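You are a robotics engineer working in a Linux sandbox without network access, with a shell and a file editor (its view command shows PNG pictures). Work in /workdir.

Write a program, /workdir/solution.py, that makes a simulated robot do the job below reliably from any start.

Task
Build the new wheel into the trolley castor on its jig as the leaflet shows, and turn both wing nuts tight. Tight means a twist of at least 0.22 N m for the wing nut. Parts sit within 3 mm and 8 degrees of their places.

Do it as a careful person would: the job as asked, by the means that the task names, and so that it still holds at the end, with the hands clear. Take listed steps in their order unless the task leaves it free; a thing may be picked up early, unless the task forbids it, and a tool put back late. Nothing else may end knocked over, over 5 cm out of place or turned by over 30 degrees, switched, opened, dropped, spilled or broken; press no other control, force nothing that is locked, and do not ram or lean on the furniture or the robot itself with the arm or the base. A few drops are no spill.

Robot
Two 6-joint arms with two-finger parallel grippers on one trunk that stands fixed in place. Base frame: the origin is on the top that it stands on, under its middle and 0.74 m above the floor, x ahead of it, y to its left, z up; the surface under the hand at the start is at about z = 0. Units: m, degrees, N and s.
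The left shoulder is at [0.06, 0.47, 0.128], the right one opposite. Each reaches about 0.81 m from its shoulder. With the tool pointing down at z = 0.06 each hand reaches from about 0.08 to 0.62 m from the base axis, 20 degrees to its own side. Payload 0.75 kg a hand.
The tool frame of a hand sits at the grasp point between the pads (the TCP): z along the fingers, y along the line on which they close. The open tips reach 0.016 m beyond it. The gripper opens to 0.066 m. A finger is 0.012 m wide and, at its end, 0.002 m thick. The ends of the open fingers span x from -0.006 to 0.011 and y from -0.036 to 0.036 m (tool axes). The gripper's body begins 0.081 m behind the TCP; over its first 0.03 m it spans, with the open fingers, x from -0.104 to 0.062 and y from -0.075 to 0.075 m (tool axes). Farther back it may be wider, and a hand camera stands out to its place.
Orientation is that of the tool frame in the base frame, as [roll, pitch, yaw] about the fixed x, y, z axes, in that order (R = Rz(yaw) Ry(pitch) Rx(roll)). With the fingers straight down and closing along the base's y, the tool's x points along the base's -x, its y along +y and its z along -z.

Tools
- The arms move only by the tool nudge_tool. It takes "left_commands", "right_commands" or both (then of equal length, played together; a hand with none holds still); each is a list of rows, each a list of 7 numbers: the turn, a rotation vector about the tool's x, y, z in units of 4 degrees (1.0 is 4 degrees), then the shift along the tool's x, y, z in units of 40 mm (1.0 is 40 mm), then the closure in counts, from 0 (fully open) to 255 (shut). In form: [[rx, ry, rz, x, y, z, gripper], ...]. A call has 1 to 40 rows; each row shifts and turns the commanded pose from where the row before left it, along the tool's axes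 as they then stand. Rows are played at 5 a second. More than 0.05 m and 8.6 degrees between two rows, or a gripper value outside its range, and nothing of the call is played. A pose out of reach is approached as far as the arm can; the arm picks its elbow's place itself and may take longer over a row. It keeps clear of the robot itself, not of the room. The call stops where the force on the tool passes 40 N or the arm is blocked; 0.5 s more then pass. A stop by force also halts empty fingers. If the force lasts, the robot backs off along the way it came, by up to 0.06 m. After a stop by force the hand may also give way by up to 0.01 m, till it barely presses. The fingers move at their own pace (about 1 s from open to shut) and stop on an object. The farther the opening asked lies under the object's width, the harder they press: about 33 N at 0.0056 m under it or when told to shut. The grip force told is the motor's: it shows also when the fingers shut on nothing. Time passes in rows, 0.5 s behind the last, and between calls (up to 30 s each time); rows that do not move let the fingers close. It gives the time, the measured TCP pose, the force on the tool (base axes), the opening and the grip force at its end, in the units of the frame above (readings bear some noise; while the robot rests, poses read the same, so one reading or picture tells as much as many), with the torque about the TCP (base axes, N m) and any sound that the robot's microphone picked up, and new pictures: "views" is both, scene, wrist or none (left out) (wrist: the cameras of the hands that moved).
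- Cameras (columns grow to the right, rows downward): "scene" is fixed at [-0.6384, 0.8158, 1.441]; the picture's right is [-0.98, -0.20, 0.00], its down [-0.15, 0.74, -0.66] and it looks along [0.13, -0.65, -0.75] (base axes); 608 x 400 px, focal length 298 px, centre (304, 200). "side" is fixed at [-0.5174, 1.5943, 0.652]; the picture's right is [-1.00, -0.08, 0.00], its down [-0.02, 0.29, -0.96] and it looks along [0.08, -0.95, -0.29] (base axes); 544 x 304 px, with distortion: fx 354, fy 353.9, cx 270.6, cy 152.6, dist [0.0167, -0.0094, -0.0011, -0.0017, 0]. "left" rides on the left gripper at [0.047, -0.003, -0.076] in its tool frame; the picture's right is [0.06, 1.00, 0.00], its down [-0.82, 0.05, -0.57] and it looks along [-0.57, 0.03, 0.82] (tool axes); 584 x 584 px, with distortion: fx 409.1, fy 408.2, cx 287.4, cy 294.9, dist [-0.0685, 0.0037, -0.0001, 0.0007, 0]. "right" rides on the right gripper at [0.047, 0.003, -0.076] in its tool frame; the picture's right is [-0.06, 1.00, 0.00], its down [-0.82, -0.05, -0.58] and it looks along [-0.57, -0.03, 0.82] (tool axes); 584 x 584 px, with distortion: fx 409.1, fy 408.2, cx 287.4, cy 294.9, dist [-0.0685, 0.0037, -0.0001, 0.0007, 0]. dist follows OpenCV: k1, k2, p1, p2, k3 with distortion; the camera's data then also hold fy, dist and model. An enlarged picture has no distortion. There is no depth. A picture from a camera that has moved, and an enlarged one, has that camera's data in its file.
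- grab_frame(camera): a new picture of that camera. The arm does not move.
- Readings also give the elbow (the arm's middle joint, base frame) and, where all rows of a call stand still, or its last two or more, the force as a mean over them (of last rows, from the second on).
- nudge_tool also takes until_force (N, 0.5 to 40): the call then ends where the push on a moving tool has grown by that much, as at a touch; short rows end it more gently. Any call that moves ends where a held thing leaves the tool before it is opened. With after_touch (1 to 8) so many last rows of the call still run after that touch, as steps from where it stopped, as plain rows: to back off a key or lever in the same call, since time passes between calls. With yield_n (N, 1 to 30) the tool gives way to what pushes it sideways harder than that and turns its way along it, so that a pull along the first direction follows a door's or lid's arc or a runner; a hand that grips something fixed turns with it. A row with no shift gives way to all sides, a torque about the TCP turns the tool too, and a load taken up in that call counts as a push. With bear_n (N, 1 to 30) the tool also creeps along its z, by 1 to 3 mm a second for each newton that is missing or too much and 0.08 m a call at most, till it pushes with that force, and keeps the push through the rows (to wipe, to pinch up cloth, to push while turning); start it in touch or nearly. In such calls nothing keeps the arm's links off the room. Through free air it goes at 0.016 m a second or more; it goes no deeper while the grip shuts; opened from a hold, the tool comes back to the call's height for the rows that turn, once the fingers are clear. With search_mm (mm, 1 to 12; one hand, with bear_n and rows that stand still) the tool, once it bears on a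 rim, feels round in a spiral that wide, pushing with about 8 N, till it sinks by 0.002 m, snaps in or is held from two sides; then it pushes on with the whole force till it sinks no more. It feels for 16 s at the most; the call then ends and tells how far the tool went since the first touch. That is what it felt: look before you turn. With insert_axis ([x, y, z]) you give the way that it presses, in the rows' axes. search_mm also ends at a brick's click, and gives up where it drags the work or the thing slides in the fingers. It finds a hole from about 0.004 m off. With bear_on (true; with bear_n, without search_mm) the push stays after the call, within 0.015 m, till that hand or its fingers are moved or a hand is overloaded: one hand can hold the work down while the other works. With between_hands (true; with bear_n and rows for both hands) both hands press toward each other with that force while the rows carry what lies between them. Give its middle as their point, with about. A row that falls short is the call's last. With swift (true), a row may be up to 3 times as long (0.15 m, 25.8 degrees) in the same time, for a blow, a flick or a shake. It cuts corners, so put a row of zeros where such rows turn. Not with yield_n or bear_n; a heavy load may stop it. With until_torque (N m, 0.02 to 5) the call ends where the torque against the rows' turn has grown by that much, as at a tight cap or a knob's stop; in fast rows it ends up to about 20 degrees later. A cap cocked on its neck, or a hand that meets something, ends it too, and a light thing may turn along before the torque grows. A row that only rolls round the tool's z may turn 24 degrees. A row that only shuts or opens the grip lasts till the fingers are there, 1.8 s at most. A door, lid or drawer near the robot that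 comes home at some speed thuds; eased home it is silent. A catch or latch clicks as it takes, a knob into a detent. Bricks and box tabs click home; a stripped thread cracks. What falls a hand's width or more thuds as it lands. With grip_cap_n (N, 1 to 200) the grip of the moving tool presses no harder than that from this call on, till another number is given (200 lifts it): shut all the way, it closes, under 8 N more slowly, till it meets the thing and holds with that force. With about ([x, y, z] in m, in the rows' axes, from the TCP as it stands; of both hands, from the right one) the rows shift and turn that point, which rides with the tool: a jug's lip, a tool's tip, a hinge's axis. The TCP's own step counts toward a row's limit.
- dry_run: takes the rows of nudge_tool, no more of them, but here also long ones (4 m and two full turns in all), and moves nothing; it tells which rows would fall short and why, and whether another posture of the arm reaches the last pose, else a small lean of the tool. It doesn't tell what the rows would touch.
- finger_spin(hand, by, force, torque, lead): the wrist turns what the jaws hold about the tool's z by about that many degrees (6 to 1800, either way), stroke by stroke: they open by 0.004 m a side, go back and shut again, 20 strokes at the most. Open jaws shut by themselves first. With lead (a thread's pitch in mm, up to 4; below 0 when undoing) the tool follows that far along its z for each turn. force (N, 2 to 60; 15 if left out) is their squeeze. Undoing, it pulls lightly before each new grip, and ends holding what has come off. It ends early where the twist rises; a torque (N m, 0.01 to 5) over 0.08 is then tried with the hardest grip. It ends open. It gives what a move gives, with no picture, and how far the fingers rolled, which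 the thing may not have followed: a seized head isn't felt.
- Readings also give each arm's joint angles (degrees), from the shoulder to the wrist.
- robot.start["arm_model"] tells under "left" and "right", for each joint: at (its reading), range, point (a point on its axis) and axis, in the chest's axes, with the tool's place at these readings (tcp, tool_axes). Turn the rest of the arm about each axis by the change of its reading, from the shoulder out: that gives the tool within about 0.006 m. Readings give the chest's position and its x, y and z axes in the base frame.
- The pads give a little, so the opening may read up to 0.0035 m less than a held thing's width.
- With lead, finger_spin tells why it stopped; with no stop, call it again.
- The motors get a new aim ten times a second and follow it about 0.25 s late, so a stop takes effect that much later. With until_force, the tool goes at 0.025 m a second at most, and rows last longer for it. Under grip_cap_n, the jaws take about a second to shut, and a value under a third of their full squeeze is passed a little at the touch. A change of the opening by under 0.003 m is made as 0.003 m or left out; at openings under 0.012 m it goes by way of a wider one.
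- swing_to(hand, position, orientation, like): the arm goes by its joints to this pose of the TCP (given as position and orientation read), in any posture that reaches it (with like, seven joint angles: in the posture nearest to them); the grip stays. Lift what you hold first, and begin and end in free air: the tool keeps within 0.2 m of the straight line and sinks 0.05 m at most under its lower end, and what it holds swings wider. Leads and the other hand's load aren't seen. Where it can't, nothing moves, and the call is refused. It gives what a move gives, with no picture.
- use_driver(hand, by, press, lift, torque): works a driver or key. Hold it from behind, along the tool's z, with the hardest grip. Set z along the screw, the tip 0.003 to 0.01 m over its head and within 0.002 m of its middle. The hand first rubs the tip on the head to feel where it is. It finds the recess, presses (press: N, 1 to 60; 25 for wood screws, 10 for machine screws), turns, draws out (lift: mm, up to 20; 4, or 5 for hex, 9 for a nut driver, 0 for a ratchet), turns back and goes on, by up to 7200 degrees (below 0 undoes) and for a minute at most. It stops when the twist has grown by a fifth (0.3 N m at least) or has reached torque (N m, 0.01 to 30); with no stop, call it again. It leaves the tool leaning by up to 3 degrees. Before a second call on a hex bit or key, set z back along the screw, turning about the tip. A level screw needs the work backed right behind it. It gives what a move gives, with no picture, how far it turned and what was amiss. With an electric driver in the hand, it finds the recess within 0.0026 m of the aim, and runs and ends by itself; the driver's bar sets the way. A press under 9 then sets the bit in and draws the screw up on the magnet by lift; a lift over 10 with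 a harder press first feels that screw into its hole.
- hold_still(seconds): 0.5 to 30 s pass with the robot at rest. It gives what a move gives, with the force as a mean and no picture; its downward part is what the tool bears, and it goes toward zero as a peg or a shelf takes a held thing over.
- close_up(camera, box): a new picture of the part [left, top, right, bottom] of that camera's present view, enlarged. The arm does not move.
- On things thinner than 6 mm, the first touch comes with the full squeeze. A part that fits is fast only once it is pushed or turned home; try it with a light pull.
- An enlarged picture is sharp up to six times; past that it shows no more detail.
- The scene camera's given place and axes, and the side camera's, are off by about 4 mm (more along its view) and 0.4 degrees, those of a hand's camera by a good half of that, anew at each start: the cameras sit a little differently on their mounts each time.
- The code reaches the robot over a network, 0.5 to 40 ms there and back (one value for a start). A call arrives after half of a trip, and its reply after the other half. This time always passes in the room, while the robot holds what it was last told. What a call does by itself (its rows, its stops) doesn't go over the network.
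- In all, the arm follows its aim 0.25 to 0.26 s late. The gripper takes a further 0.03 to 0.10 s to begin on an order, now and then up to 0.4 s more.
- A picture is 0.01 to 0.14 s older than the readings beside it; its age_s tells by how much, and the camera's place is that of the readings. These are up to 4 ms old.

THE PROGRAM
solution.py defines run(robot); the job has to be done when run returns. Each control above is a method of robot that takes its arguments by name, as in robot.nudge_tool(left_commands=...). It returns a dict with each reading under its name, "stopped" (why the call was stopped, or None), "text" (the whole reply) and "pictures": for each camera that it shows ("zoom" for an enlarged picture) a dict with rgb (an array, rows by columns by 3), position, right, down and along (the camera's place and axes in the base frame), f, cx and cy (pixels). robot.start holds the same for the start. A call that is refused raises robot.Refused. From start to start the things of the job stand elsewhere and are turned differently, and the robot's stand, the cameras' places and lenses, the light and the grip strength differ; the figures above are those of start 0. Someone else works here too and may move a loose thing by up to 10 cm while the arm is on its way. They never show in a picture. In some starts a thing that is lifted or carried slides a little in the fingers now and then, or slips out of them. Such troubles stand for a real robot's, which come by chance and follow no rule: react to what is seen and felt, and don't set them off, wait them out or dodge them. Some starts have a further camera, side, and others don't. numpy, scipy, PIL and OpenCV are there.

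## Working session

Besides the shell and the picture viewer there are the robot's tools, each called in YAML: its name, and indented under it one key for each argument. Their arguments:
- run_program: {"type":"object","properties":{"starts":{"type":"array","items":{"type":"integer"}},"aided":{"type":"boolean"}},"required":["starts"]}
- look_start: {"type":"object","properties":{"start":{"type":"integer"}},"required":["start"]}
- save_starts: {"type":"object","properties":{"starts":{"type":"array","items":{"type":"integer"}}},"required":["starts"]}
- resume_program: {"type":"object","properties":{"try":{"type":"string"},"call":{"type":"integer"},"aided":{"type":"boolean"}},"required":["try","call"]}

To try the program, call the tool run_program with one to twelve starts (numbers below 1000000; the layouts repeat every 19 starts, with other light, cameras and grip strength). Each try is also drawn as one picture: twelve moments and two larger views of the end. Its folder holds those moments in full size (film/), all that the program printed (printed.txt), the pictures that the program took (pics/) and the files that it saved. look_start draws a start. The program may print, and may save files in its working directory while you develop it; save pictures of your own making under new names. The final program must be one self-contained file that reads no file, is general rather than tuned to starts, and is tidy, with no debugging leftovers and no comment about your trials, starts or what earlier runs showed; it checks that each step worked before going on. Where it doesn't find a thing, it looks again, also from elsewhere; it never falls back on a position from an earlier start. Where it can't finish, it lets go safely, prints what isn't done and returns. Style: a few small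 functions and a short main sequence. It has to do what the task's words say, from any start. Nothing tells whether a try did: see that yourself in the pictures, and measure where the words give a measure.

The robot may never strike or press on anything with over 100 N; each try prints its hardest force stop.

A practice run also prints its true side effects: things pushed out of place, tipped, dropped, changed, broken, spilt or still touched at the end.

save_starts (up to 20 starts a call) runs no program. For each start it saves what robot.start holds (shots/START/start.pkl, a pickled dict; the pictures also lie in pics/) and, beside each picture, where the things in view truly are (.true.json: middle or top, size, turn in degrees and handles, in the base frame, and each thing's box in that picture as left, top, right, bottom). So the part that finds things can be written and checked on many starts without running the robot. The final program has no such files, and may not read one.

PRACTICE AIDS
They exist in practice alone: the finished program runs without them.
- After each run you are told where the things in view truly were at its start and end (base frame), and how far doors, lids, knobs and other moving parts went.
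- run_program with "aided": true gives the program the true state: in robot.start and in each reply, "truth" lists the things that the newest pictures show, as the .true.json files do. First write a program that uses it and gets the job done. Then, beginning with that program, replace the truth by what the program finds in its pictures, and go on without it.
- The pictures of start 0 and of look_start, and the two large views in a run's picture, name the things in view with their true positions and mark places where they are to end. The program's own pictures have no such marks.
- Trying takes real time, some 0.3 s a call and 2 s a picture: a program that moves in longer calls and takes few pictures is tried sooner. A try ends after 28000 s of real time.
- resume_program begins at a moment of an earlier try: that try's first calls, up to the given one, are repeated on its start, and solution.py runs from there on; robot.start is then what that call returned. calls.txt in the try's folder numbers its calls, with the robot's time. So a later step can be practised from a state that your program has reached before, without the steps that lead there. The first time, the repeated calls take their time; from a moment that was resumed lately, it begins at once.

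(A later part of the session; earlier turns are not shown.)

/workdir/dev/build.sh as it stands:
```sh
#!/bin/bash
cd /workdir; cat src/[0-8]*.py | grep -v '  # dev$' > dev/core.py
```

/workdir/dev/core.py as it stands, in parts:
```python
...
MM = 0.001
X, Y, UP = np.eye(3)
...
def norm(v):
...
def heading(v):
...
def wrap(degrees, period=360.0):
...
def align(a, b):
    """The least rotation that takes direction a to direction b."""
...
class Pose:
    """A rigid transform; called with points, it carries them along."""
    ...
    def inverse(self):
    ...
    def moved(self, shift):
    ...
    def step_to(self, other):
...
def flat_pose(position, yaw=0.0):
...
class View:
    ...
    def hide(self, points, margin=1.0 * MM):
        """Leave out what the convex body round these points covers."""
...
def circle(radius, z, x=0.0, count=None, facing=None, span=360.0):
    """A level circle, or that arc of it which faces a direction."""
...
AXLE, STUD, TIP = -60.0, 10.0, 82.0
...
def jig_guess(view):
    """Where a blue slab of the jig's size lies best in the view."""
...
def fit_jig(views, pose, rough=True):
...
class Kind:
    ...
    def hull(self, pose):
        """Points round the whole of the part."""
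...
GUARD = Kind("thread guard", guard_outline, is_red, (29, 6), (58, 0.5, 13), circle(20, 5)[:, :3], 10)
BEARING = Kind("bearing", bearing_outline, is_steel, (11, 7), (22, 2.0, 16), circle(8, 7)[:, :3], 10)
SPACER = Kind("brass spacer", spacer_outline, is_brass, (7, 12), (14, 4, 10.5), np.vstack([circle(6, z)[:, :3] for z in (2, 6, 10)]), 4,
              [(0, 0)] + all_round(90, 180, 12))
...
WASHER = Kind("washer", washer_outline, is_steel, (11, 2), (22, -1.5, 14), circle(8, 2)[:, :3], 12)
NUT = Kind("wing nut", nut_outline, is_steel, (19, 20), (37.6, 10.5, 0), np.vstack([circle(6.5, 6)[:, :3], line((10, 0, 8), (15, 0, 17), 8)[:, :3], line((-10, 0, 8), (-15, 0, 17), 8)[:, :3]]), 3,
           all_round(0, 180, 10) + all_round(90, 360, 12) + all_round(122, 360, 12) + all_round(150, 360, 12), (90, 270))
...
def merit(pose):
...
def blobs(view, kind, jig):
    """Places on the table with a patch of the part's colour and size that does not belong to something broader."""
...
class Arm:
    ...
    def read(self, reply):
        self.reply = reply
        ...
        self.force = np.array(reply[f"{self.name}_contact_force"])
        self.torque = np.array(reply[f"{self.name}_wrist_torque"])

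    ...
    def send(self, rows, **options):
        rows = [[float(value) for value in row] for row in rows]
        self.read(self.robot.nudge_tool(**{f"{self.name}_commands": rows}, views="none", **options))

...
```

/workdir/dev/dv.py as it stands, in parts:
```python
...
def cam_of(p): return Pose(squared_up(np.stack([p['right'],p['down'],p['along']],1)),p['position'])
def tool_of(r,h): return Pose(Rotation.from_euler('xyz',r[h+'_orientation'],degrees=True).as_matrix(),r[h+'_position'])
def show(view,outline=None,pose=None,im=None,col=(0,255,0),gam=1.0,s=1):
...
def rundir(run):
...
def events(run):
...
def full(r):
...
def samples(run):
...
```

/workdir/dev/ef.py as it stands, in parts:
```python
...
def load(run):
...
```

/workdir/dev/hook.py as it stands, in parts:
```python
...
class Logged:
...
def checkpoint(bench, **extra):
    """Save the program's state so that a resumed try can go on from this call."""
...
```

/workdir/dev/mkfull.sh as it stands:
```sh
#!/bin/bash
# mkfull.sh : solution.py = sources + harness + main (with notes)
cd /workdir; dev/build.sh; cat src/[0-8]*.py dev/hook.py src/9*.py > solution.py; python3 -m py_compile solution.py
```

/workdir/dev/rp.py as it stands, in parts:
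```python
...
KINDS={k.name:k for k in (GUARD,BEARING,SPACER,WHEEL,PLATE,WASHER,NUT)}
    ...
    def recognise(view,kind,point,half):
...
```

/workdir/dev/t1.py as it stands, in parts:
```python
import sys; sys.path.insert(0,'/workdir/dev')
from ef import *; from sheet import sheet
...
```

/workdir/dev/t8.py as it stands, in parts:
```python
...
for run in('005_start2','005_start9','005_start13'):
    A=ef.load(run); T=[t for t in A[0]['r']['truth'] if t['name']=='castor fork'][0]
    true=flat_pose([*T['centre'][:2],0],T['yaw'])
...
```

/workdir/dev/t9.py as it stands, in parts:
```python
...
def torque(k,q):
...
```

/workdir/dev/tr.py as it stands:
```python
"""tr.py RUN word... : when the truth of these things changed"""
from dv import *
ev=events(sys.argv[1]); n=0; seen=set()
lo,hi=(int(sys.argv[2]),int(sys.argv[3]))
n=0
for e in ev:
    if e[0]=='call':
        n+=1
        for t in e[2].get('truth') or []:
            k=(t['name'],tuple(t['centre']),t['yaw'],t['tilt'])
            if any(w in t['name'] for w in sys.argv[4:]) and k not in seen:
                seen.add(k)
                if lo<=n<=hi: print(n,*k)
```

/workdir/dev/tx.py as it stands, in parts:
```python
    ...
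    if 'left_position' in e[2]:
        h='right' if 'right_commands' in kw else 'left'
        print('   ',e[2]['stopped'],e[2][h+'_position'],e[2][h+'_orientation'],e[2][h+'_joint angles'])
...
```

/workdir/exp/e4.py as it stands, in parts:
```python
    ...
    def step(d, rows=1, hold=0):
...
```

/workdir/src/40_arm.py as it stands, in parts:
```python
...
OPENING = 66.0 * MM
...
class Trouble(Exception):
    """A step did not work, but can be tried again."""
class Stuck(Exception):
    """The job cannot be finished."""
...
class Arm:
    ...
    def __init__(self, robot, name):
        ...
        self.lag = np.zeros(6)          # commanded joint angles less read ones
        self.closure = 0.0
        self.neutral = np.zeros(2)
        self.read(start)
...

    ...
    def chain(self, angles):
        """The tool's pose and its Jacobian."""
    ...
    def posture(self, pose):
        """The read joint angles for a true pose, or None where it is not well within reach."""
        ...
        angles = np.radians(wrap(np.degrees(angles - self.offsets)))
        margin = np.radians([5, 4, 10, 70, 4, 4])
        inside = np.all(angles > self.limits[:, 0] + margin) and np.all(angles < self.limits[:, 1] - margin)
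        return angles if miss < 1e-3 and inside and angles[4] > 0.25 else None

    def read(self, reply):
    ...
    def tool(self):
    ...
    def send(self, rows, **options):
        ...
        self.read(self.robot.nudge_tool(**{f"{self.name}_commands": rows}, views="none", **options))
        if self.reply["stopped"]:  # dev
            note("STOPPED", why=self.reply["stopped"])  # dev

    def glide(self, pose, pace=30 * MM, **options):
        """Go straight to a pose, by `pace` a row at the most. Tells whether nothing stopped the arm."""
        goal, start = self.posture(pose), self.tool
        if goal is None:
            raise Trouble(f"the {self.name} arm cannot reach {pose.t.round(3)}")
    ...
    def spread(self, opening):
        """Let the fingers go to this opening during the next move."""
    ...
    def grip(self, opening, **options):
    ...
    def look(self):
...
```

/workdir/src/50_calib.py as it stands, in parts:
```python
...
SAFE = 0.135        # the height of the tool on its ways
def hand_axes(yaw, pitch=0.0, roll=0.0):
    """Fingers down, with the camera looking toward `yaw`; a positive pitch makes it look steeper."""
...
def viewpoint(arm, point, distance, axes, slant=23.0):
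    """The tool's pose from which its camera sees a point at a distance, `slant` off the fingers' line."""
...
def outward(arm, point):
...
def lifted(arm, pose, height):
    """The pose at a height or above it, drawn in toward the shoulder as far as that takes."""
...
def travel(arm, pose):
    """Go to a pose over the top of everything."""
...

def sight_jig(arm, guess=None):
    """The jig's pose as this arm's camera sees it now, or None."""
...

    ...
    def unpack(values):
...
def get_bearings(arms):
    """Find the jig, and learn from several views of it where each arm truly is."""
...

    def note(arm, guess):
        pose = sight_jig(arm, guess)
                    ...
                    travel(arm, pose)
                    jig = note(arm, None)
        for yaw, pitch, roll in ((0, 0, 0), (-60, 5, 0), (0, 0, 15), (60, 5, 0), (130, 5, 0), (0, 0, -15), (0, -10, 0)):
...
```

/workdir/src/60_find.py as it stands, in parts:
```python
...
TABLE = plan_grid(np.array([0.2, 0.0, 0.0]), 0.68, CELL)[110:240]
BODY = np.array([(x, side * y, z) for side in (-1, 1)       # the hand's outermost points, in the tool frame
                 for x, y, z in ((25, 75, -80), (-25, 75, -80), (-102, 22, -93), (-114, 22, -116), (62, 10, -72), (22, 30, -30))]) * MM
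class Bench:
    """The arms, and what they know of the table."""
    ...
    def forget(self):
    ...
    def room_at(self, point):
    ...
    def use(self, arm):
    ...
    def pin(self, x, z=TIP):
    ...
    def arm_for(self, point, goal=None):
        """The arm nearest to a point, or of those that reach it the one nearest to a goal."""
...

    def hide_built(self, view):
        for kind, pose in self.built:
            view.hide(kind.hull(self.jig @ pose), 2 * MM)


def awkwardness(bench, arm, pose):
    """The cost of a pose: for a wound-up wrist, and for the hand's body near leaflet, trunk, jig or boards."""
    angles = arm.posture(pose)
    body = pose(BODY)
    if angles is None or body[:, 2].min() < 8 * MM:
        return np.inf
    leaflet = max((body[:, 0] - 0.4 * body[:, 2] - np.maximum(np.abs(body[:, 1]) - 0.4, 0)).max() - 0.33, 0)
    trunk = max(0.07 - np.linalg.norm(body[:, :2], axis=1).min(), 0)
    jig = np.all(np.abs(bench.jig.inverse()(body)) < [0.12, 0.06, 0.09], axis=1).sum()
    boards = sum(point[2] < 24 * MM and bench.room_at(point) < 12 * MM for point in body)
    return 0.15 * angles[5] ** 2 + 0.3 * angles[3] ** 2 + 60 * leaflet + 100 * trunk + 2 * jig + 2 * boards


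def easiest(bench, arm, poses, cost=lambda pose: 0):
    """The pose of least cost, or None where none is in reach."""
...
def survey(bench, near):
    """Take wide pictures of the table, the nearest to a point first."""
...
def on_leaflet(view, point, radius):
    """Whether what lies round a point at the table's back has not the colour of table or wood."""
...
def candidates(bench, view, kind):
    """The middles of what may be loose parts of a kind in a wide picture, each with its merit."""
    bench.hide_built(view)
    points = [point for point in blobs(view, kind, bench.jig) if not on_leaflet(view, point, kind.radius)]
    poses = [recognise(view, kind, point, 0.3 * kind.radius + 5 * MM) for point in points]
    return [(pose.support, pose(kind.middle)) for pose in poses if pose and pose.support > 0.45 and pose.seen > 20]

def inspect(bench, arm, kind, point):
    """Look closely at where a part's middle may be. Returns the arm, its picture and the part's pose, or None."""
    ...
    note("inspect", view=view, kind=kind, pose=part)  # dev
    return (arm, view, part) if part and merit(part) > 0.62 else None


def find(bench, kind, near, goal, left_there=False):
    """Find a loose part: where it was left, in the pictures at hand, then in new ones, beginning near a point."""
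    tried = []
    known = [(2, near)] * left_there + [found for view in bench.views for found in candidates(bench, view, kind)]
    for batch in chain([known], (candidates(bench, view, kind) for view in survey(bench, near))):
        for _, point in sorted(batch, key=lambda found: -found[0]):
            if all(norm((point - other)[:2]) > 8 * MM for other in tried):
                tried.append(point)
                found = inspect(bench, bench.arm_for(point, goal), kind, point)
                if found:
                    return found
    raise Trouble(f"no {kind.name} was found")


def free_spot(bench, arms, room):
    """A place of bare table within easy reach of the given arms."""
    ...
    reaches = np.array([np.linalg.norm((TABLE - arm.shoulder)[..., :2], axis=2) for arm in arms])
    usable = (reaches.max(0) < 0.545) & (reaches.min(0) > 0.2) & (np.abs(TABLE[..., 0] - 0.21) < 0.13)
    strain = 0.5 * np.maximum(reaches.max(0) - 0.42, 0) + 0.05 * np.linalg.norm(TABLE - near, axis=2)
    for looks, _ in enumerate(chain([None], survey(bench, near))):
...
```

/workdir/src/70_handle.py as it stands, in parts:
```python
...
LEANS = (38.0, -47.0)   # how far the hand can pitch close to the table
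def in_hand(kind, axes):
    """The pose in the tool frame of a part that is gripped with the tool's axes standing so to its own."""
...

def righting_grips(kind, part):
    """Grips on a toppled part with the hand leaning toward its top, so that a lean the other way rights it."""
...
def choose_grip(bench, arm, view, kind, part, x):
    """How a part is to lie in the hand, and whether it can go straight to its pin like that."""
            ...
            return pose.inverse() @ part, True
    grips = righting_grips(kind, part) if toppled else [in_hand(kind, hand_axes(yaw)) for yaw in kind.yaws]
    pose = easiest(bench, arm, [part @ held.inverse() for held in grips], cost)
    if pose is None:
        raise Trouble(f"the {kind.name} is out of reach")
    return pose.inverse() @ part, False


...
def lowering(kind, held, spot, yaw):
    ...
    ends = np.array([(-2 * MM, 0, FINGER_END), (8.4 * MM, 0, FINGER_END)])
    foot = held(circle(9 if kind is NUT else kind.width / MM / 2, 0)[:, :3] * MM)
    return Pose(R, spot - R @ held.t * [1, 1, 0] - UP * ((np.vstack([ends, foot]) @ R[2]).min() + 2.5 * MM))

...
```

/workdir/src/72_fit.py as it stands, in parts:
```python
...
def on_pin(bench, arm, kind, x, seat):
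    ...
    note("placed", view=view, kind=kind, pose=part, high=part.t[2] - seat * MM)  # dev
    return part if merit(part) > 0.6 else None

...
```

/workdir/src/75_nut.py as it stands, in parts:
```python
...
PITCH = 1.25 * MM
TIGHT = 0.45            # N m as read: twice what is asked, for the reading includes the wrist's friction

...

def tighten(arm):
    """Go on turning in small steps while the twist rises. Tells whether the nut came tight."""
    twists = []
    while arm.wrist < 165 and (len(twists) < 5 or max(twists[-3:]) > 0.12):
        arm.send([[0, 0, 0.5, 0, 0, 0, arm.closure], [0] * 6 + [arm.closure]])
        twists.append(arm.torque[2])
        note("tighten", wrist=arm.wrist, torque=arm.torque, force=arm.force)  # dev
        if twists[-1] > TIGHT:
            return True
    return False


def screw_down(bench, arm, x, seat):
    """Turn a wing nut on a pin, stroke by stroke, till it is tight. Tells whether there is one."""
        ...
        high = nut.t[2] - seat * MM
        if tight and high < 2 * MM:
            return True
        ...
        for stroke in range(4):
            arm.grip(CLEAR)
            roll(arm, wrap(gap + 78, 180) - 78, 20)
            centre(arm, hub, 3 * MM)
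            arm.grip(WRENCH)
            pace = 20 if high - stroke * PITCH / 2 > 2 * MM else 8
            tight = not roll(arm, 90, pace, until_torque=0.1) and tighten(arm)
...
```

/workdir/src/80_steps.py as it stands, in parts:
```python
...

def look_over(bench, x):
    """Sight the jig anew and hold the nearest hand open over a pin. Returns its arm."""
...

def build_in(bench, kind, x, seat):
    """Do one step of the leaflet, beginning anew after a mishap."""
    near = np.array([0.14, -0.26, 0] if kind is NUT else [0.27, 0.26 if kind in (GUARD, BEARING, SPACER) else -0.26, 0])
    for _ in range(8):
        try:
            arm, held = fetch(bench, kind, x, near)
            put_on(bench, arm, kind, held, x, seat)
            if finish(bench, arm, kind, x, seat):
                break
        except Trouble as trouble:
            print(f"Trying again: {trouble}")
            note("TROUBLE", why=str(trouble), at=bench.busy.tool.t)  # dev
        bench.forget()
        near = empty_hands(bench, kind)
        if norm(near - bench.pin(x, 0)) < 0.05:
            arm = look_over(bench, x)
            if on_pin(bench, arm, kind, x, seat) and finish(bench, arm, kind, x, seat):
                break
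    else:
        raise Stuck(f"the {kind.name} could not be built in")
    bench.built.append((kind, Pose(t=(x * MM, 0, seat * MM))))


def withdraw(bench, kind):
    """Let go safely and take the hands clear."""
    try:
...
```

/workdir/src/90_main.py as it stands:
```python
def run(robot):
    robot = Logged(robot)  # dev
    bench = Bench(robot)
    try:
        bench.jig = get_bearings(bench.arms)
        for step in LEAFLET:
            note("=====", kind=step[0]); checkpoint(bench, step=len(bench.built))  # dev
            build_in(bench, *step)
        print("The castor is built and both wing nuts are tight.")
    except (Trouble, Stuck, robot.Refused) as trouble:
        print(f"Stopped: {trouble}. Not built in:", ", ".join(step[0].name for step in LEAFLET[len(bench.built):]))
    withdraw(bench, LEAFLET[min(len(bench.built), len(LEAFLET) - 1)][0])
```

```bash
cd /workdir && for s in 0 6 9; do echo == $s; python3 dev/tr.py 23:$s 400 900 'castor' 'jig' 'nut' | grep -v leaflet | cut -c1-70 | awk '{printf "%s | ", $0} END{print ""}' | sed 's/wing nut/N/g; s/castor //g; s/, /,/g'; done; echo; grep -E 'tighten|stroke|turn' runs/020_start8/notes.txt | tail -60 | cut -c1-110 | sed -E 's/^\[([0-9]+) ([0-9]+s) [0-9]+\]/\1/; s/, /,/g; s/ +/ /g'
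```

```text
== 0
535 N (0.159,-0.205,0.01) -60.0 3 | 536 N (0.159,-0.207,0.031) -60.0 2 | 537 N (0.159,-0.208,0.118) -60.0 3 | 538 N (0.298,0.031,0.117) 47.0 4 | 539 N (0.298,0.033,0.092) 47.0 4 | 541 N (0.315,0.017,0.101) 47.0 2 | 542 N (0.317,0.016,0.097) 47.0 2 | 543 N (0.316,0.016,0.096) 46.0 2 | 544 N (0.316,0.017,0.096) 46.0 2 | 545 N (0.316,0.017,0.094) 46.0 2 | 546 N (0.316,0.017,0.092) 46.0 2 | 547 N (0.316,0.017,0.088) 47.0 2 | 548 N (0.316,0.017,0.084) 47.0 0 | 551 N (0.317,0.017,0.084) 47.0 0 | 552 N (0.317,0.017,0.084) -157.0 0 | 563 N (0.316,0.017,0.083) 20.0 0 | 567 N (0.316,0.017,0.082) -160.0 0 | 571 N (0.316,0.017,0.082) 21.0 0 | 580 N (0.316,0.017,0.081) -163.0 0 | 597 N (0.316,0.017,0.081) 20.0 0 | 605 N (0.316,0.017,0.08) -155.0 0 | 609 N (0.316,0.017,0.079) 23.0 0 | 613 N (0.316,0.017,0.079) -155.0 0 | 614 N (0.316,0.017,0.079) -156.0 0 | 619 N (0.316,0.017,0.078) 24.0 0 | 623 N (0.316,0.017,0.078) -155.0 0 | 627 N (0.316,0.017,0.077) 59.0 0 | 631 N (0.316,0.017,0.077) 57.0 0 | 632 N (0.316,0.017,0.077) 55.0 0 | 633 N (0.316,0.017,0.077) 53.0 0 | 634 N (0.316,0.017,0.077) 52.0 0 | 635 N (0.316,0.017,0.077) 50.0 0 | 636 N (0.316,0.017,0.077) 48.0 0 | 637 N (0.316,0.017,0.077) 47.0 0 | 671 N (0.148,-0.313,0.01) 101.0 0 | 672 N (0.147,-0.316,0.032) 100.0 0 | 673 N (0.148,-0.316,0.118) 100.0 1 | 674 N (0.122,0.0,0.115) 120.0 1 | 675 N (0.122,0.001,0.019) 120.0 1 | 676 N (0.121,-0.001,0.011) 120.0 0 | 677 N (0.121,-0.001,0.01) 120.0 0 | 697 N (0.121,0.0,0.01) 120.0 0 | 698 N (0.121,0.001,0.029) 120.0 1 | 699 N (0.121,0.002,0.121) 120.0 1 | 700 N (0.277,0.044,0.125) 32.0 1 | 701 N (0.279,0.043,0.11) 32.0 1 | 703 N (0.266,0.065,0.1) 32.0 1 | 704 N (0.266,0.064,0.099) 32.0 1 | 705 N (0.265,0.065,0.098) 32.0 1 | 706 N (0.264,0.064,0.095) 32.0 1 | 707 N (0.264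,0.065,0.094) 32.0 0 | 708 N (0.265,0.065,0.094) 32.0 1 | 709 N (0.266,0.064,0.09) 32.0 1 | 710 N (0.266,0.064,0.09) 32.0 0 | 711 N (0.265,0.064,0.085) 32.0 0 | 715 N (0.317,0.017,0.077) 47.0 0 | 715 N (0.265,0.064,0.085) -102.0 0 | 731 N (0.265,0.064,0.084) 74.0 0 | 735 N (0.265,0.064,0.083) -107.0 0 | 739 N (0.265,0.064,0.083) 74.0 0 | 747 N (0.265,0.064,0.082) -107.0 0 | 757 N (0.265,0.064,0.082) 74.0 0 | 761 N (0.265,0.064,0.081) -106.0 0 | 765 N (0.265,0.064,0.08) 73.0 0 | 769 N (0.265,0.064,0.08) -104.0 0 | 780 N (0.265,0.064,0.079) 77.0 0 | 784 N (0.265,0.064,0.078) -102.0 0 | 785 N (0.265,0.064,0.078) -108.0 0 | 793 N (0.265,0.064,0.078) 78.0 0 | 797 N (0.265,0.064,0.078) 45.0 0 | 799 N (0.265,0.064,0.078) 44.0 0 | 800 N (0.265,0.064,0.078) 42.0 0 | 801 N (0.265,0.064,0.078) 40.0 0 | 802 N (0.265,0.064,0.078) 38.0 0 | 803 N (0.265,0.064,0.078) 36.0 0 | 804 N (0.265,0.064,0.078) 34.0 0 | 805 N (0.265,0.064,0.078) 32.0 0 | 806 N (0.265,0.064,0.078) 30.0 0 | 807 N (0.265,0.064,0.078) 28.0 0 | 808 N (0.265,0.064,0.078) 26.0 0 | 809 N (0.265,0.064,0.078) 25.0 0 | 810 N (0.265,0.064,0.078) 23.0 0 | 811 N (0.265,0.064,0.078) 21.0 0 | 812 N (0.265,0.064,0.078) 19.0 0 | 813 N (0.265,0.064,0.078) 18.0 0 | 814 N (0.265,0.064,0.078) 16.0 0 | 815 N (0.265,0.064,0.078) 14.0 0 | 816 N (0.265,0.064,0.078) 12.0 0 | 817 N (0.265,0.064,0.078) 10.0 0 | 818 N (0.265,0.064,0.078) 8.0 0 | 819 N (0.265,0.064,0.078) 7.0 0 | 820 N (0.265,0.064,0.078) 5.0 0 | 821 N (0.265,0.064,0.078) 3.0 0 | 
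== 6
679 N (0.248,-0.413,0.01) 37.0 0 | 681 N (0.252,-0.418,0.01) 37.0 0 | 702 N (0.253,-0.418,0.01) 37.0 0 | 703 N (0.25,-0.419,0.031) 37.0 1 | 704 N (0.249,-0.42,0.12) 38.0 1 | 705 N (0.178,0.002,0.109) 164.0 1 | 706 N (0.175,0.003,0.011) 165.0 1 | 707 N (0.175,0.003,0.01) 165.0 0 | 726 N (0.174,0.003,0.011) 165.0 0 | 727 N (0.174,0.005,0.031) 165.0 0 | 728 N (0.173,0.004,0.119) 165.0 0 | 729 N (0.298,0.141,0.121) -145.0 1 | 730 N (0.298,0.142,0.108) -145.0 1 | 732 N (0.284,0.161,0.101) -145.0 1 | 733 N (0.283,0.162,0.099) -144.0 1 | 734 N (0.283,0.163,0.095) -145.0 1 | 736 N (0.284,0.162,0.095) -145.0 1 | 737 N (0.285,0.161,0.094) -145.0 1 | 738 N (0.284,0.162,0.092) -145.0 1 | 739 N (0.284,0.162,0.09) -145.0 0 | 740 N (0.284,0.162,0.088) -144.0 0 | 741 N (0.284,0.162,0.086) -144.0 0 | 742 N (0.284,0.162,0.084) -144.0 0 | 744 N (0.284,0.162,0.084) -145.0 0 | 746 N (0.284,0.162,0.084) 87.0 0 | 760 N (0.284,0.162,0.083) -96.0 0 | 764 N (0.284,0.162,0.083) 80.0 0 | 768 N (0.284,0.162,0.082) -98.0 0 | 772 N (0.284,0.162,0.081) 84.0 0 | 782 N (0.284,0.162,0.081) -95.0 0 | 786 N (0.284,0.162,0.08) 85.0 0 | 790 N (0.284,0.162,0.08) -95.0 0 | 791 N (0.284,0.162,0.08) -96.0 0 | 794 N (0.284,0.162,0.079) 87.0 0 | 804 N (0.284,0.162,0.078) -93.0 0 | 808 N (0.284,0.162,0.078) 86.0 0 | 812 N (0.284,0.162,0.077) -92.0 0 | 816 N (0.284,0.162,0.077) -136.0 0 | 821 N (0.284,0.162,0.077) -138.0 0 | 822 N (0.284,0.162,0.077) -140.0 0 | 823 N (0.284,0.162,0.077) -142.0 0 | 824 N (0.284,0.162,0.077) -144.0 0 | 825 N (0.284,0.162,0.077) -145.0 0 | 837 fork (0.222,0.168,0.041) 176.0 0 | 837 N (0.282,0.164,0.077) -154.0 0 | 862 N (0.17,-0.202,0.01) -60.0 0 | 863 N (0.17,-0.204,0.032) -61.0 1 | 864 N (0.169,-0.206,0.121) -60.0 1 | 865 N (0.176,0.005,0.117) -16.0 1 | 866 N (0.175,0.006,0.019)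 -15.0 1 | 867 N (0.174,0.005,0.013) -15.0 1 | 868 N (0.174,0.004,0.01) -15.0 0 | 870 N (0.174,0.004,0.01) -14.0 0 | 888 N (0.175,0.004,0.01) -14.0 0 | 889 N (0.174,0.006,0.029) -14.0 1 | 890 N (0.173,0.007,0.12) -15.0 1 | 891 N (0.223,0.133,0.123) 20.0 1 | 892 N (0.223,0.134,0.107) 20.0 0 | 894 N (0.223,0.134,0.115) 20.0 0 | 895 N (0.115,0.199,0.192) 12.0 13 | 897 N (0.149,0.046,0.119) 15.0 1 | 898 N (0.153,0.041,0.021) 15.0 1 | 899 N (0.153,0.041,0.016) 15.0 1 | 900 N (0.153,0.041,0.013) 15.0 1 | 
== 9
444 N (0.196,-0.268,0.013) 152.0 139 | 459 N (0.144,-0.293,0.034) 157.0 0 | 460 N (0.145,-0.295,0.119) 157.0 0 | 461 N (0.213,0.072,0.117) -161.0 0 | 462 N (0.215,0.076,0.09) -161.0 2 | 464 N (0.226,0.051,0.1) -161.0 1 | 465 N (0.225,0.053,0.099) -161.0 1 | 466 N (0.224,0.051,0.096) -161.0 1 | 467 N (0.224,0.053,0.096) -161.0 1 | 468 N (0.223,0.053,0.094) -161.0 1 | 469 N (0.224,0.053,0.091) -161.0 1 | 470 N (0.224,0.053,0.087) -161.0 1 | 471 N (0.224,0.053,0.084) -161.0 0 | 475 N (0.224,0.053,0.084) 36.0 0 | 489 N (0.224,0.053,0.083) -147.0 0 | 504 N (0.224,0.053,0.083) 23.0 0 | 514 N (0.224,0.053,0.082) -147.0 0 | 518 N (0.224,0.053,0.081) 32.0 0 | 524 N (0.224,0.053,0.081) -147.0 0 | 528 N (0.224,0.053,0.08) 33.0 0 | 529 N (0.224,0.053,0.08) 32.0 0 | 532 N (0.224,0.053,0.079) -147.0 0 | 533 N (0.224,0.053,0.08) -147.0 0 | 540 N (0.224,0.053,0.079) 32.0 0 | 551 N (0.224,0.053,0.078) -144.0 0 | 561 N (0.224,0.053,0.078) 33.0 0 | 570 N (0.224,0.053,0.077) -141.0 0 | 572 N (0.224,0.053,0.077) -143.0 0 | 573 N (0.224,0.053,0.077) -144.0 0 | 574 N (0.224,0.053,0.077) -146.0 0 | 575 N (0.224,0.053,0.077) -148.0 0 | 576 N (0.224,0.053,0.077) -150.0 0 | 577 N (0.224,0.053,0.077) -152.0 0 | 578 N (0.224,0.053,0.077) -154.0 0 | 579 N (0.224,0.053,0.077) -155.0 0 | 580 N (0.224,0.053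,0.077) -157.0 0 | 581 N (0.224,0.053,0.077) -159.0 0 | 582 N (0.224,0.053,0.077) -161.0 0 | 
```

```bash
cd /workdir && cat > dev/tq.py <<'EOF'
"""tq.py RUN: torque against the nut's true turn"""
from dv import *
ev=events(sys.argv[1]); n=0; out=''; acc={}; last={}; fork=None
for e in ev:
    if e[0]!='call': continue
    n+=1; r=e[2]
    if e[1][0]!='nudge_tool': continue
    h='right' if 'right_commands' in e[1][1] else 'left'
    p=np.array(r[h+'_position'])
    for t in r.get('truth') or []:
        if t['name']=='castor fork':
            k=(tuple(t['centre'][:2]),t['yaw'])
            if k!=fork and fork: out+=f' FORK{k}'
            fork=k
    ts=[t for t in r.get('truth') or [] if 'nut' in t['name'] and 0.07<t['centre'][2]<0.0865 and norm((t['centre']-p)[:2])<0.03]
    if not ts: continue
    t=ts[0]; key=[k for k in acc if norm(np.subtract(k,t['centre'][:2]))<0.03]
    if not key: key=[tuple(t['centre'][:2])]; acc[key[0]]=0; last[key[0]]=t['yaw']; out+=f"\nnut {t['centre']} {h}:"
    k=key[0]; acc[k]+=(last[k]-t['yaw']+60)%360-60; last[k]=t['yaw']
    tq=r[h+'_wrist_torque'][2]
    if tq>0.12: out+=f" {acc[k]-2160:.0f}:{tq:.2f}"
print(out)
EOF
for r in 19:8 20:8 22:0; do python3 dev/tq.py $r | cut -c1-900; done
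```

```text
nut [0.172, 0.072, 0.081] right: FORK((0.226, 0.047), -22.0) -1339:0.13 -1337:0.17 -1335:0.14 -1330:0.17 -1328:0.16 -1326:0.19 -1322:0.15

nut [0.172, 0.072, 0.082] right: -734:0.17 -731:0.25 -727:0.26 -723:0.31 -720:0.38 -717:0.56 -717:1.19
```

```bash
cd /workdir && cat > dev/ed.py <<'EOF'
def rep(path, old, new):
    p='/workdir/src/'+path; s=open(p).read()
    assert s.count(old)==1, (path, s.count(old), old[:60])
    open(p,'w').write(s.replace(old,new))
def fn(path, name, new):
    """replace a top-level function"""
    import re
    p='/workdir/src/'+path; s=open(p).read()
    a=s.index(f'\ndef {name}(')+1; b=s.find('\n\n\n',a); b=len(s.rstrip()) if b<0 else b
    open(p,'w').write(s[:a]+new.strip('\n')+s[b:])
EOF
python3 - <<'EOF'
import sys; sys.path.insert(0,'/workdir/dev')
from ed import *
rep('40_arm.py',"margin = np.radians([5, 4, 10, 70, 4, 4])","margin = np.radians([5, 4, 10, 70, 4, 4])")
rep('40_arm.py',"inside and angles[4] > 0.25 else None","inside and angles[4] > 0.25 and angles[2] < 2.6 else None")
rep('40_arm.py',"        self.closure = 0.0\n","        self.barred = []                # poses that the robot kept it from\n        self.closure = 0.0\n")
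rep('40_arm.py',"""            if self.reply["stopped"]:
                return False
        return True
""","""            if self.reply["stopped"]:
                return False
            if "would meet" in self.reply["text"] and norm(self.chain(path[first:first + 40][-1])[0].t - self.chain(self.angles)[0].t) > 8 * MM:
                self.barred.append(pose)
                raise Trouble(f"the {self.name} arm would meet the robot")
        return True
""")
fn('50_calib.py','sight_jig','''
def sight_jig(arm, guess=None, built=()):
    """The jig's pose as this arm's camera sees it now, or None."""
    view = arm.look()
    free, rough, best = view.free, jig_guess(view), None
    guesses = [guess] if guess else []
    if rough:
        yaws = [yaw for yaw in (rough.yaw, rough.yaw + 180) if not built or abs(wrap(yaw - guess.yaw)) < 90]
        guesses += [flat_pose(rough.t, yaw) for yaw in yaws]
    for pose in guesses:
        view.free = free.copy()
        hide_built(view, pose, built)
        pose = fit_jig([view], pose)
        if pose.seen > (60 if built else 90) and pose.support > (best.support if best else 0.72):
            best = pose
        if best and best.support > 0.85:
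            break
    return best
''')
rep('50_calib.py','def sight_jig(','''def hide_built(view, jig, built):
    for kind, pose in built:
        view.hide(kind.hull(jig @ pose), 2 * MM)


def sight_jig(''')
s=open('/workdir/src/50_calib.py').read().replace('def note(arm','def add_sighting(arm').replace('= note(arm','= add_sighting(arm'); open('/workdir/src/50_calib.py','w').write(s)
rep('60_find.py','''
    def hide_built(self, view):
        for kind, pose in self.built:
            view.hide(kind.hull(self.jig @ pose), 2 * MM)
''','')
s=open('/workdir/src/60_find.py').read().replace('bench.hide_built(view)','hide_built(view, bench.jig, bench.built)'); open('/workdir/src/60_find.py','w').write(s)
rep('60_find.py','''    if angles is None or body[:, 2].min() < 8 * MM:
''','''    barred = any(norm(pose.step_to(other) * [1, 1, 0.3, 0.1, 0.1, 0.1]) < 0.03 for other in arm.barred)
    if angles is None or barred or body[:, 2].min() < 8 * MM:
''')
rep('60_find.py',"""    points = [point for point in blobs(view, kind, bench.jig) if not on_leaflet(view, point, kind.radius)]
""","""    points = [point for point in blobs(view, kind, bench.jig) if not on_leaflet(view, point, kind.radius)
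              and point[0] > -0.06 and norm(point) > 0.07 and min(arm.distance(point) for arm in bench.arms) > 0.11]
""")
fn('60_find.py','find','''
def find(bench, kind, near, goal, left_there=False):
    """Find a loose part: where it was left, in the pictures at hand, then in new ones, beginning near a point."""
    tried = []
    pool = [(2, near)] * left_there + [found for view in bench.views for found in candidates(bench, view, kind)]
    for looks, view in enumerate(chain([None], survey(bench, near))):
        pool += candidates(bench, view, kind) if view else []
        for support, point in sorted(pool, key=lambda found: -found[0]):
            if support > 0.59 - 0.05 * looks and all(norm((point - other)[:2]) > 8 * MM for other in tried):
                tried.append(point)
                found = inspect(bench, bench.arm_for(point, goal), kind, point)
                if found:
                    return found
    raise Trouble(f"no {kind.name} was found")
''')
rep('60_find.py',"""    usable = (reaches.max(0) < 0.545) & (reaches.min(0) > 0.2) & (np.abs(TABLE[..., 0] - 0.21) < 0.13)
""","""    usable = (reaches.max(0) < (0.545 if len(arms) > 1 else 0.47)) & (reaches.min(0) > 0.26) & (np.abs(TABLE[..., 0] - 0.19) < 0.15)
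    usable &= np.linalg.norm(TABLE, axis=2) > 0.11
""")
fn('70_handle.py','righting_grips','''
def righting_grips(kind, part, share):
    """Grips on a toppled part with the hand leaning toward its top, so that a lean the other way rights it."""
    waist, pad = part(UP * (12.3 * MM if kind is NUT else kind.height / 2)), np.array([2.5, 0, 13.0]) * MM
    leans = LEANS if kind is NUT else (26, 26)
    turns = [hand_axes(heading(part.axis) + yaw, share * lean) for yaw, lean in zip((0, 180), leans)]
    if kind is NUT:
        turns = [align(R[:, 1], part.R[:, 0] * np.sign(part.R[:, 0] @ R[:, 1])) @ R for R in turns]
    return [Pose(R, waist - R @ pad).inverse() @ part for R in turns]
''')
rep('70_handle.py','''    grips = righting_grips(kind, part) if toppled else [in_hand(kind, hand_axes(yaw)) for yaw in kind.yaws]
    pose = easiest(bench, arm, [part @ held.inverse() for held in grips], cost)
    if pose is None:
        raise Trouble(f"the {kind.name} is out of reach")
    return pose.inverse() @ part, False
''','''    for share in (1, 0.5, 0):
        grips = righting_grips(kind, part, share) if toppled else [in_hand(kind, hand_axes(yaw, 30 * (1 - share) * sign)) for yaw in kind.yaws for sign in (-1, 1)]
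        pose = easiest(bench, arm, [part @ held.inverse() for held in grips], cost)
        if pose and arm.posture(pose.moved(25 * MM * UP)) is not None:
            return pose.inverse() @ part, False
    raise Trouble(f"the {kind.name} is out of reach")
''')
rep('70_handle.py','''    foot = held(circle(9 if kind is NUT else kind.width / MM / 2, 0)[:, :3] * MM)
''','''    foot = circle(9 if kind is NUT else kind.width / MM / 2, 0)[:, :3] * MM
    foot = held(np.vstack([foot, foot + min(kind.height, 9 * MM) * UP]))
''')
fn('75_nut.py','tighten','''
def tighten(arm):
    """Go on turning in small steps while the twist rises. Tells whether the nut came tight."""
    twists = [0]
    while arm.wrist < 165 and (len(twists) < 8 or max(twists[-3:]) > 0.12):
        degrees = 2 if twists[-1] < TIGHT - 0.2 else 1
        arm.send([[0, 0, degrees / 4, 0, 0, 0, arm.closure], [0] * 6 + [arm.closure]])
        twists.append(arm.torque[2])
        note("tighten", wrist=arm.wrist, torque=arm.torque, force=arm.force)  # dev
        if twists[-1] > TIGHT:
            return True
    return False
''')
rep('75_nut.py',"TIGHT = 0.45            # N m as read: twice what is asked, for the reading includes the wrist's friction","TIGHT = 0.7             # N m as read: well over what is asked, for friction shows in the reading")
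rep('75_nut.py',"if tight and high < 2 * MM:","if tight and high < 3.5 * MM:")
rep('75_nut.py',"pace = 20 if high - stroke * PITCH / 2 > 2 * MM else 8","pace = 2 if arm.wrist > 160 or tight else 20 if high - stroke * PITCH / 2 > 2.5 * MM else 6")
s=open('/workdir/src/75_nut.py').read()
l=[x for x in s.split('\n') if 'pace = 2 if' in x][0]+'\n'
s=s.replace(l,'').replace("            arm.grip(CLEAR)\n",l+"            arm.grip(CLEAR)\n"); open('/workdir/src/75_nut.py','w').write(s)
rep('72_fit.py',"return part if merit(part) > 0.6 else None","return part if merit(part) > (0.45 if kind is NUT else 0.6) else None")
fn('80_steps.py','look_over','''
def check_jig(bench):
    """Sight the jig anew, for it stands loose."""
    arm = bench.arm_for(bench.jig.t)
    bench.use(arm)
    arm.spread(OPENING)
    for yaw, distance in ((0, 0.26), (-50, 0.3), (50, 0.3)):
        pose = viewpoint(arm, bench.jig.t, distance, hand_axes(outward(arm, bench.jig.t) + yaw))
        travel(arm, lifted(arm, pose, SAFE))
        seen = sight_jig(arm, bench.jig, bench.built)
        note("jig", pose=seen, shift=seen and bench.jig.step_to(seen))  # dev
        if seen:
            if max(norm((seen((x * MM, 0, 0)) - bench.pin(x))[:2]) for x in (AXLE, STUD)) > 3 * MM or abs(wrap(seen.yaw - bench.jig.yaw)) > 1:
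                bench.jig = flat_pose(seen.t * [1, 1, 0], seen.yaw)
            return


def is_on(bench, kind, x, seat):
    """Look whether a part that left the hand is on its pin, and if so finish with it."""
    arm = bench.arm_for(bench.pin(x))
    bench.use(arm)
    poses = [Pose(hand_axes(bench.jig.yaw + yaw), bench.pin(x, TIP + 35)) for yaw in (0, 180)]
    travel(arm, easiest(bench, arm, poses) or poses[0])
    return bool(on_pin(bench, arm, kind, x, seat)) and finish(bench, arm, kind, x, seat)
''')
fn('80_steps.py','build_in','''
def build_in(bench, kind, x, seat):
    """Do one step of the leaflet, beginning anew after a mishap."""
    near = np.array([0.14, -0.26, 0] if kind is NUT else [0.27, 0.26 if kind in (GUARD, BEARING, SPACER) else -0.26, 0])
    brought = False
    for attempt in range(10):
        try:
            if attempt:
                bench.forget()
                near = empty_hands(bench, kind)
            if brought or kind is NUT:
                check_jig(bench)
            if brought and is_on(bench, kind, x, seat):
                return
            brought = False
            arm, held = fetch(bench, kind, x, near)
            brought = True
            put_on(bench, arm, kind, held, x, seat)
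            if finish(bench, arm, kind, x, seat):
                return
        except Trouble as trouble:
            print(f"Trying again: {trouble}")
            note("TROUBLE", why=str(trouble), at=bench.busy.tool.t)  # dev
    raise Stuck(f"the {kind.name} could not be built in")
''')
open('/workdir/src/90_main.py','w').write('''def run(robot):
    robot = Logged(robot)  # dev
    bench = Bench(robot)
    kind = LEAFLET[0][0]
    try:
        bench.jig = get_bearings(bench.arms)
        for kind, x, seat in LEAFLET:
            note("=====", kind=kind); checkpoint(bench, step=len(bench.built))  # dev
            build_in(bench, kind, x, seat)
            bench.built.append((kind, Pose(t=(x * MM, 0, seat * MM))))
        print("The castor is built and both wing nuts are tight.")
    except (Trouble, Stuck, robot.Refused) as trouble:
        print(f"Stopped: {trouble}. Not built in:", ", ".join(step[0].name for step in LEAFLET[len(bench.built):]))
    withdraw(bench, kind)
''')
s=open('/workdir/dev/resume.sh').read().replace("            build_in(bench, *step)\n","            build_in(bench, *step); bench.built.append((step[0], Pose(t=(step[1] * MM, 0, step[2] * MM))))\n"); open('/workdir/dev/resume.sh','w').write(s)
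EOF
dev/mkfull.sh; cat > dev/y2.py <<'EOF'
"""offline: state of a run at a call -> bench"""
from rp import *
def bench_at(run,call):
    ev=events(run); calls=[e for e in ev if e[0]=='call']
    ck=max(int(os.path.basename(p)[6:-4]) for p in glob.glob(rundir(run)+'/state_*.pkl') if int(os.path.basename(p)[6:-4])<=call)
    st=pickle.load(open(rundir(run)+f'/state_{ck}.pkl','rb'))
    class R: start=full(st['start'])
    b=Bench(R); b.jig=Pose(*st['jig']); b.built=[(KINDS[n],Pose(R_,t)) for n,R_,t in st['built']]
    now=[e[2] for e in calls[:call] if 'left_position' in e[2]][-1]
    for arm,a in zip(b.arms,st['arms']):
        arm.offsets,arm.lag,arm.closure,arm.neutral,arm.mount=a['offsets'],a['lag'],a['closure'],a['neutral'],Pose(*a['mount']); arm.read(now)
    R.grab_frame=staticmethod(lambda camera: full(calls[call-1][2]))
    return b,calls
if __name__=='__main__':
    b,calls=bench_at('23:6',900)
    for n,e in enumerate(calls):
        if n>895 and e[1][0]=='grab_frame' and n<1100:
            b,_=bench_at('23:6',n+1); arm=[a for a in b.arms if a.name==e[1][1]['camera']][0]
            p=sight_jig(arm,b.jig,b.built); print(n+1,arm.name,arm.tool.t.round(2),p and ((p.t*1e3).round(1),round(p.yaw,1),round(p.support,2),p.seen),round(b.jig.yaw,1))
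    for run,call in (('23:9',600),('23:10',730)):
        b,_=bench_at(run,call); done=0
        for s in samples(run):
            if s['tag']=='inspect' and s['kind']=='wing nut' and done<2:
                v=unpack(s['view']); part=recognise(v,NUT,s['point'],18*MM,closely=True)
                print(run,s['note'],part and (round(merit(part),2),round(part.tilt)),end=' ')
                if part and merit(part)>0.62 and part.tilt>45:
                    done+=1; held,ready=choose_grip(b,b.arms[1],v,NUT,part,STUD); pose=part@held.inverse()
                    print('lean',180-pose.tilt,'inhand',180-held.tilt,np.degrees(b.arms[1].posture(pose)).round(),end='')
                print()
EOF
python3 dev/y2.py
```

```text
917 left [0.16 0.05 0.21] (array([225.6, 167.1,   0.6]), 176.0, 1.0, 76) -174.7
928 left [0.2  0.2  0.16] (array([225.9, 165.9,  -0.3]), 175.9, 0.99, 113) -174.7
935 left [0.2  0.17 0.21] (array([225.4, 166.2,   0.8]), 175.9, 0.99, 134) -174.7
961 left [0.12 0.19 0.21] (array([225. , 166.3,   0.2]), 175.9, 0.88, 114) -174.7
981 left [0.16 0.05 0.21] (array([225.6, 166.9,   0.4]), 176.1, 1.0, 76) -174.7
1009 left [0.12 0.19 0.21] (array([225.3, 166.7,   0.8]), 175.9, 0.88, 115) -174.7
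1028 left [0.16 0.05 0.21] (array([225.7, 166.4,   0.5]), 176.0, 1.0, 76) -174.7
1059 left [0.12 0.19 0.21] (array([225. , 166.2,   0.7]), 175.9, 0.86, 109) -174.7
1077 left [0.16 0.05 0.21] (array([225.8, 166.9,   0.5]), 176.0, 1.0, 76) -174.7
1088 left [0.2  0.2  0.16] (array([225.6, 165.7,  -0.4]), 176.0, 0.98, 113) -174.7
1095 left [0.2  0.17 0.21] (array([225.6, 166.2,   0.9]), 175.9, 0.99, 135) -174.7
23:9 52 (0.39, 2) 
23:9 53 (0.19, 2) 
23:9 54 (0.5, 4) 
23:9 55 (0.4, 82) 
23:9 57 (0.89, 1) 
23:9 65 (0.42, 12) 
23:9 66 (0.6, 140) 
23:9 68 (0.65, 140) lean 13.483650253721976 inhand 139.51116176944328 [ 69.  -7. 142. -21.  45.  21.]
23:9 71 (0.68, 139) lean 13.58752918077684 inhand 138.92684242819152 [ 69.  -7. 142. -21.  45.  21.]
23:10 76 None 
23:10 77 None 
23:10 78 None 
23:10 79 (0.21, 155) 
23:10 80 (0.45, 85) 
23:10 81 (0.28, 5) 
23:10 82 (0.26, 148) 
23:10 83 None 
23:10 84 None 
23:10 85 None 
23:10 86 (0.26, 155) 
23:10 87 None 
23:10 89 (0.22, 113) 
23:10 91 (0.84, 121) Traceback (most recent call last):
  File "/workdir/dev/y2.py", line 27, in <module>
    done+=1; held,ready=choose_grip(b,b.arms[1],v,NUT,part,STUD); pose=part@held.inverse()
                        ~~~~~~~~~~~^^^^^^^^^^^^^^^^^^^^^^^^^^^^^
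  File "/workdir/dev/core.py", line 1143, in choose_grip
    raise Trouble(f"the {kind.name} is out of reach")
core.Trouble: the wing nut is out of reach
```

```bash
cd /workdir && python3 - <<'EOF'
import sys; sys.path.insert(0,'/workdir/dev')
from ed import *
rep('40_arm.py'," and angles[2] < 2.6 else None"," else None")
fn('60_find.py','awkwardness','''
def awkwardness(bench, arm, pose):
    """The cost of a pose: for a wound-up wrist, and for the hand's body near robot, leaflet, jig or boards."""
    angles, body = arm.posture(pose), pose(BODY)
    columns = min(np.linalg.norm((body - column)[:, :2], axis=1).min() for column in (0 * UP, arm.shoulder))
    barred = any(norm(pose.step_to(other) * [1, 1, 0.3, 0.1, 0.1, 0.1]) < 0.03 for other in arm.barred)
    if angles is None or barred or columns < 0.06 or body[:, 2].min() < 8 * MM:
        return np.inf
    leaflet = max((body[:, 0] - 0.4 * body[:, 2] - np.maximum(np.abs(body[:, 1]) - 0.4, 0)).max() - 0.33, 0)
    jig = np.all(np.abs(bench.jig.inverse()(body)) < [0.12, 0.06, 0.09], axis=1).sum()
    boards = sum(point[2] < 24 * MM and bench.room_at(point) < 12 * MM for point in body)
    return 0.15 * angles[5] ** 2 + 0.3 * angles[3] ** 2 + 60 * leaflet + 100 * max(0.09 - columns, 0) + 2 * (jig + boards)
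''')
rep('60_find.py',"merit(part) > 0.62 else","merit(part) > (0.56 if kind is NUT else 0.62) else")
EOF
dev/mkfull.sh; python3 dev/y2.py | grep lean
```

```text
23:9 68 (0.65, 140) lean 28.48897744538874 inhand 116.01116176944325 [ 70. -19. 159. -46.  20.  45.]
23:9 71 (0.68, 139) lean 28.527457746846807 inhand 115.42684242819148 [ 70. -19. 159. -46.  20.  44.]
23:10 91 (0.84, 121) lean 19.031757015872927 inhand 101.78733154827503 [ 69. -26. 163. -26.  44. -87.]
23:10 94 (0.88, 121) lean 19.039893451890123 inhand 101.75486534570774 [ 69. -26. 162. -26.  44. -87.]
```

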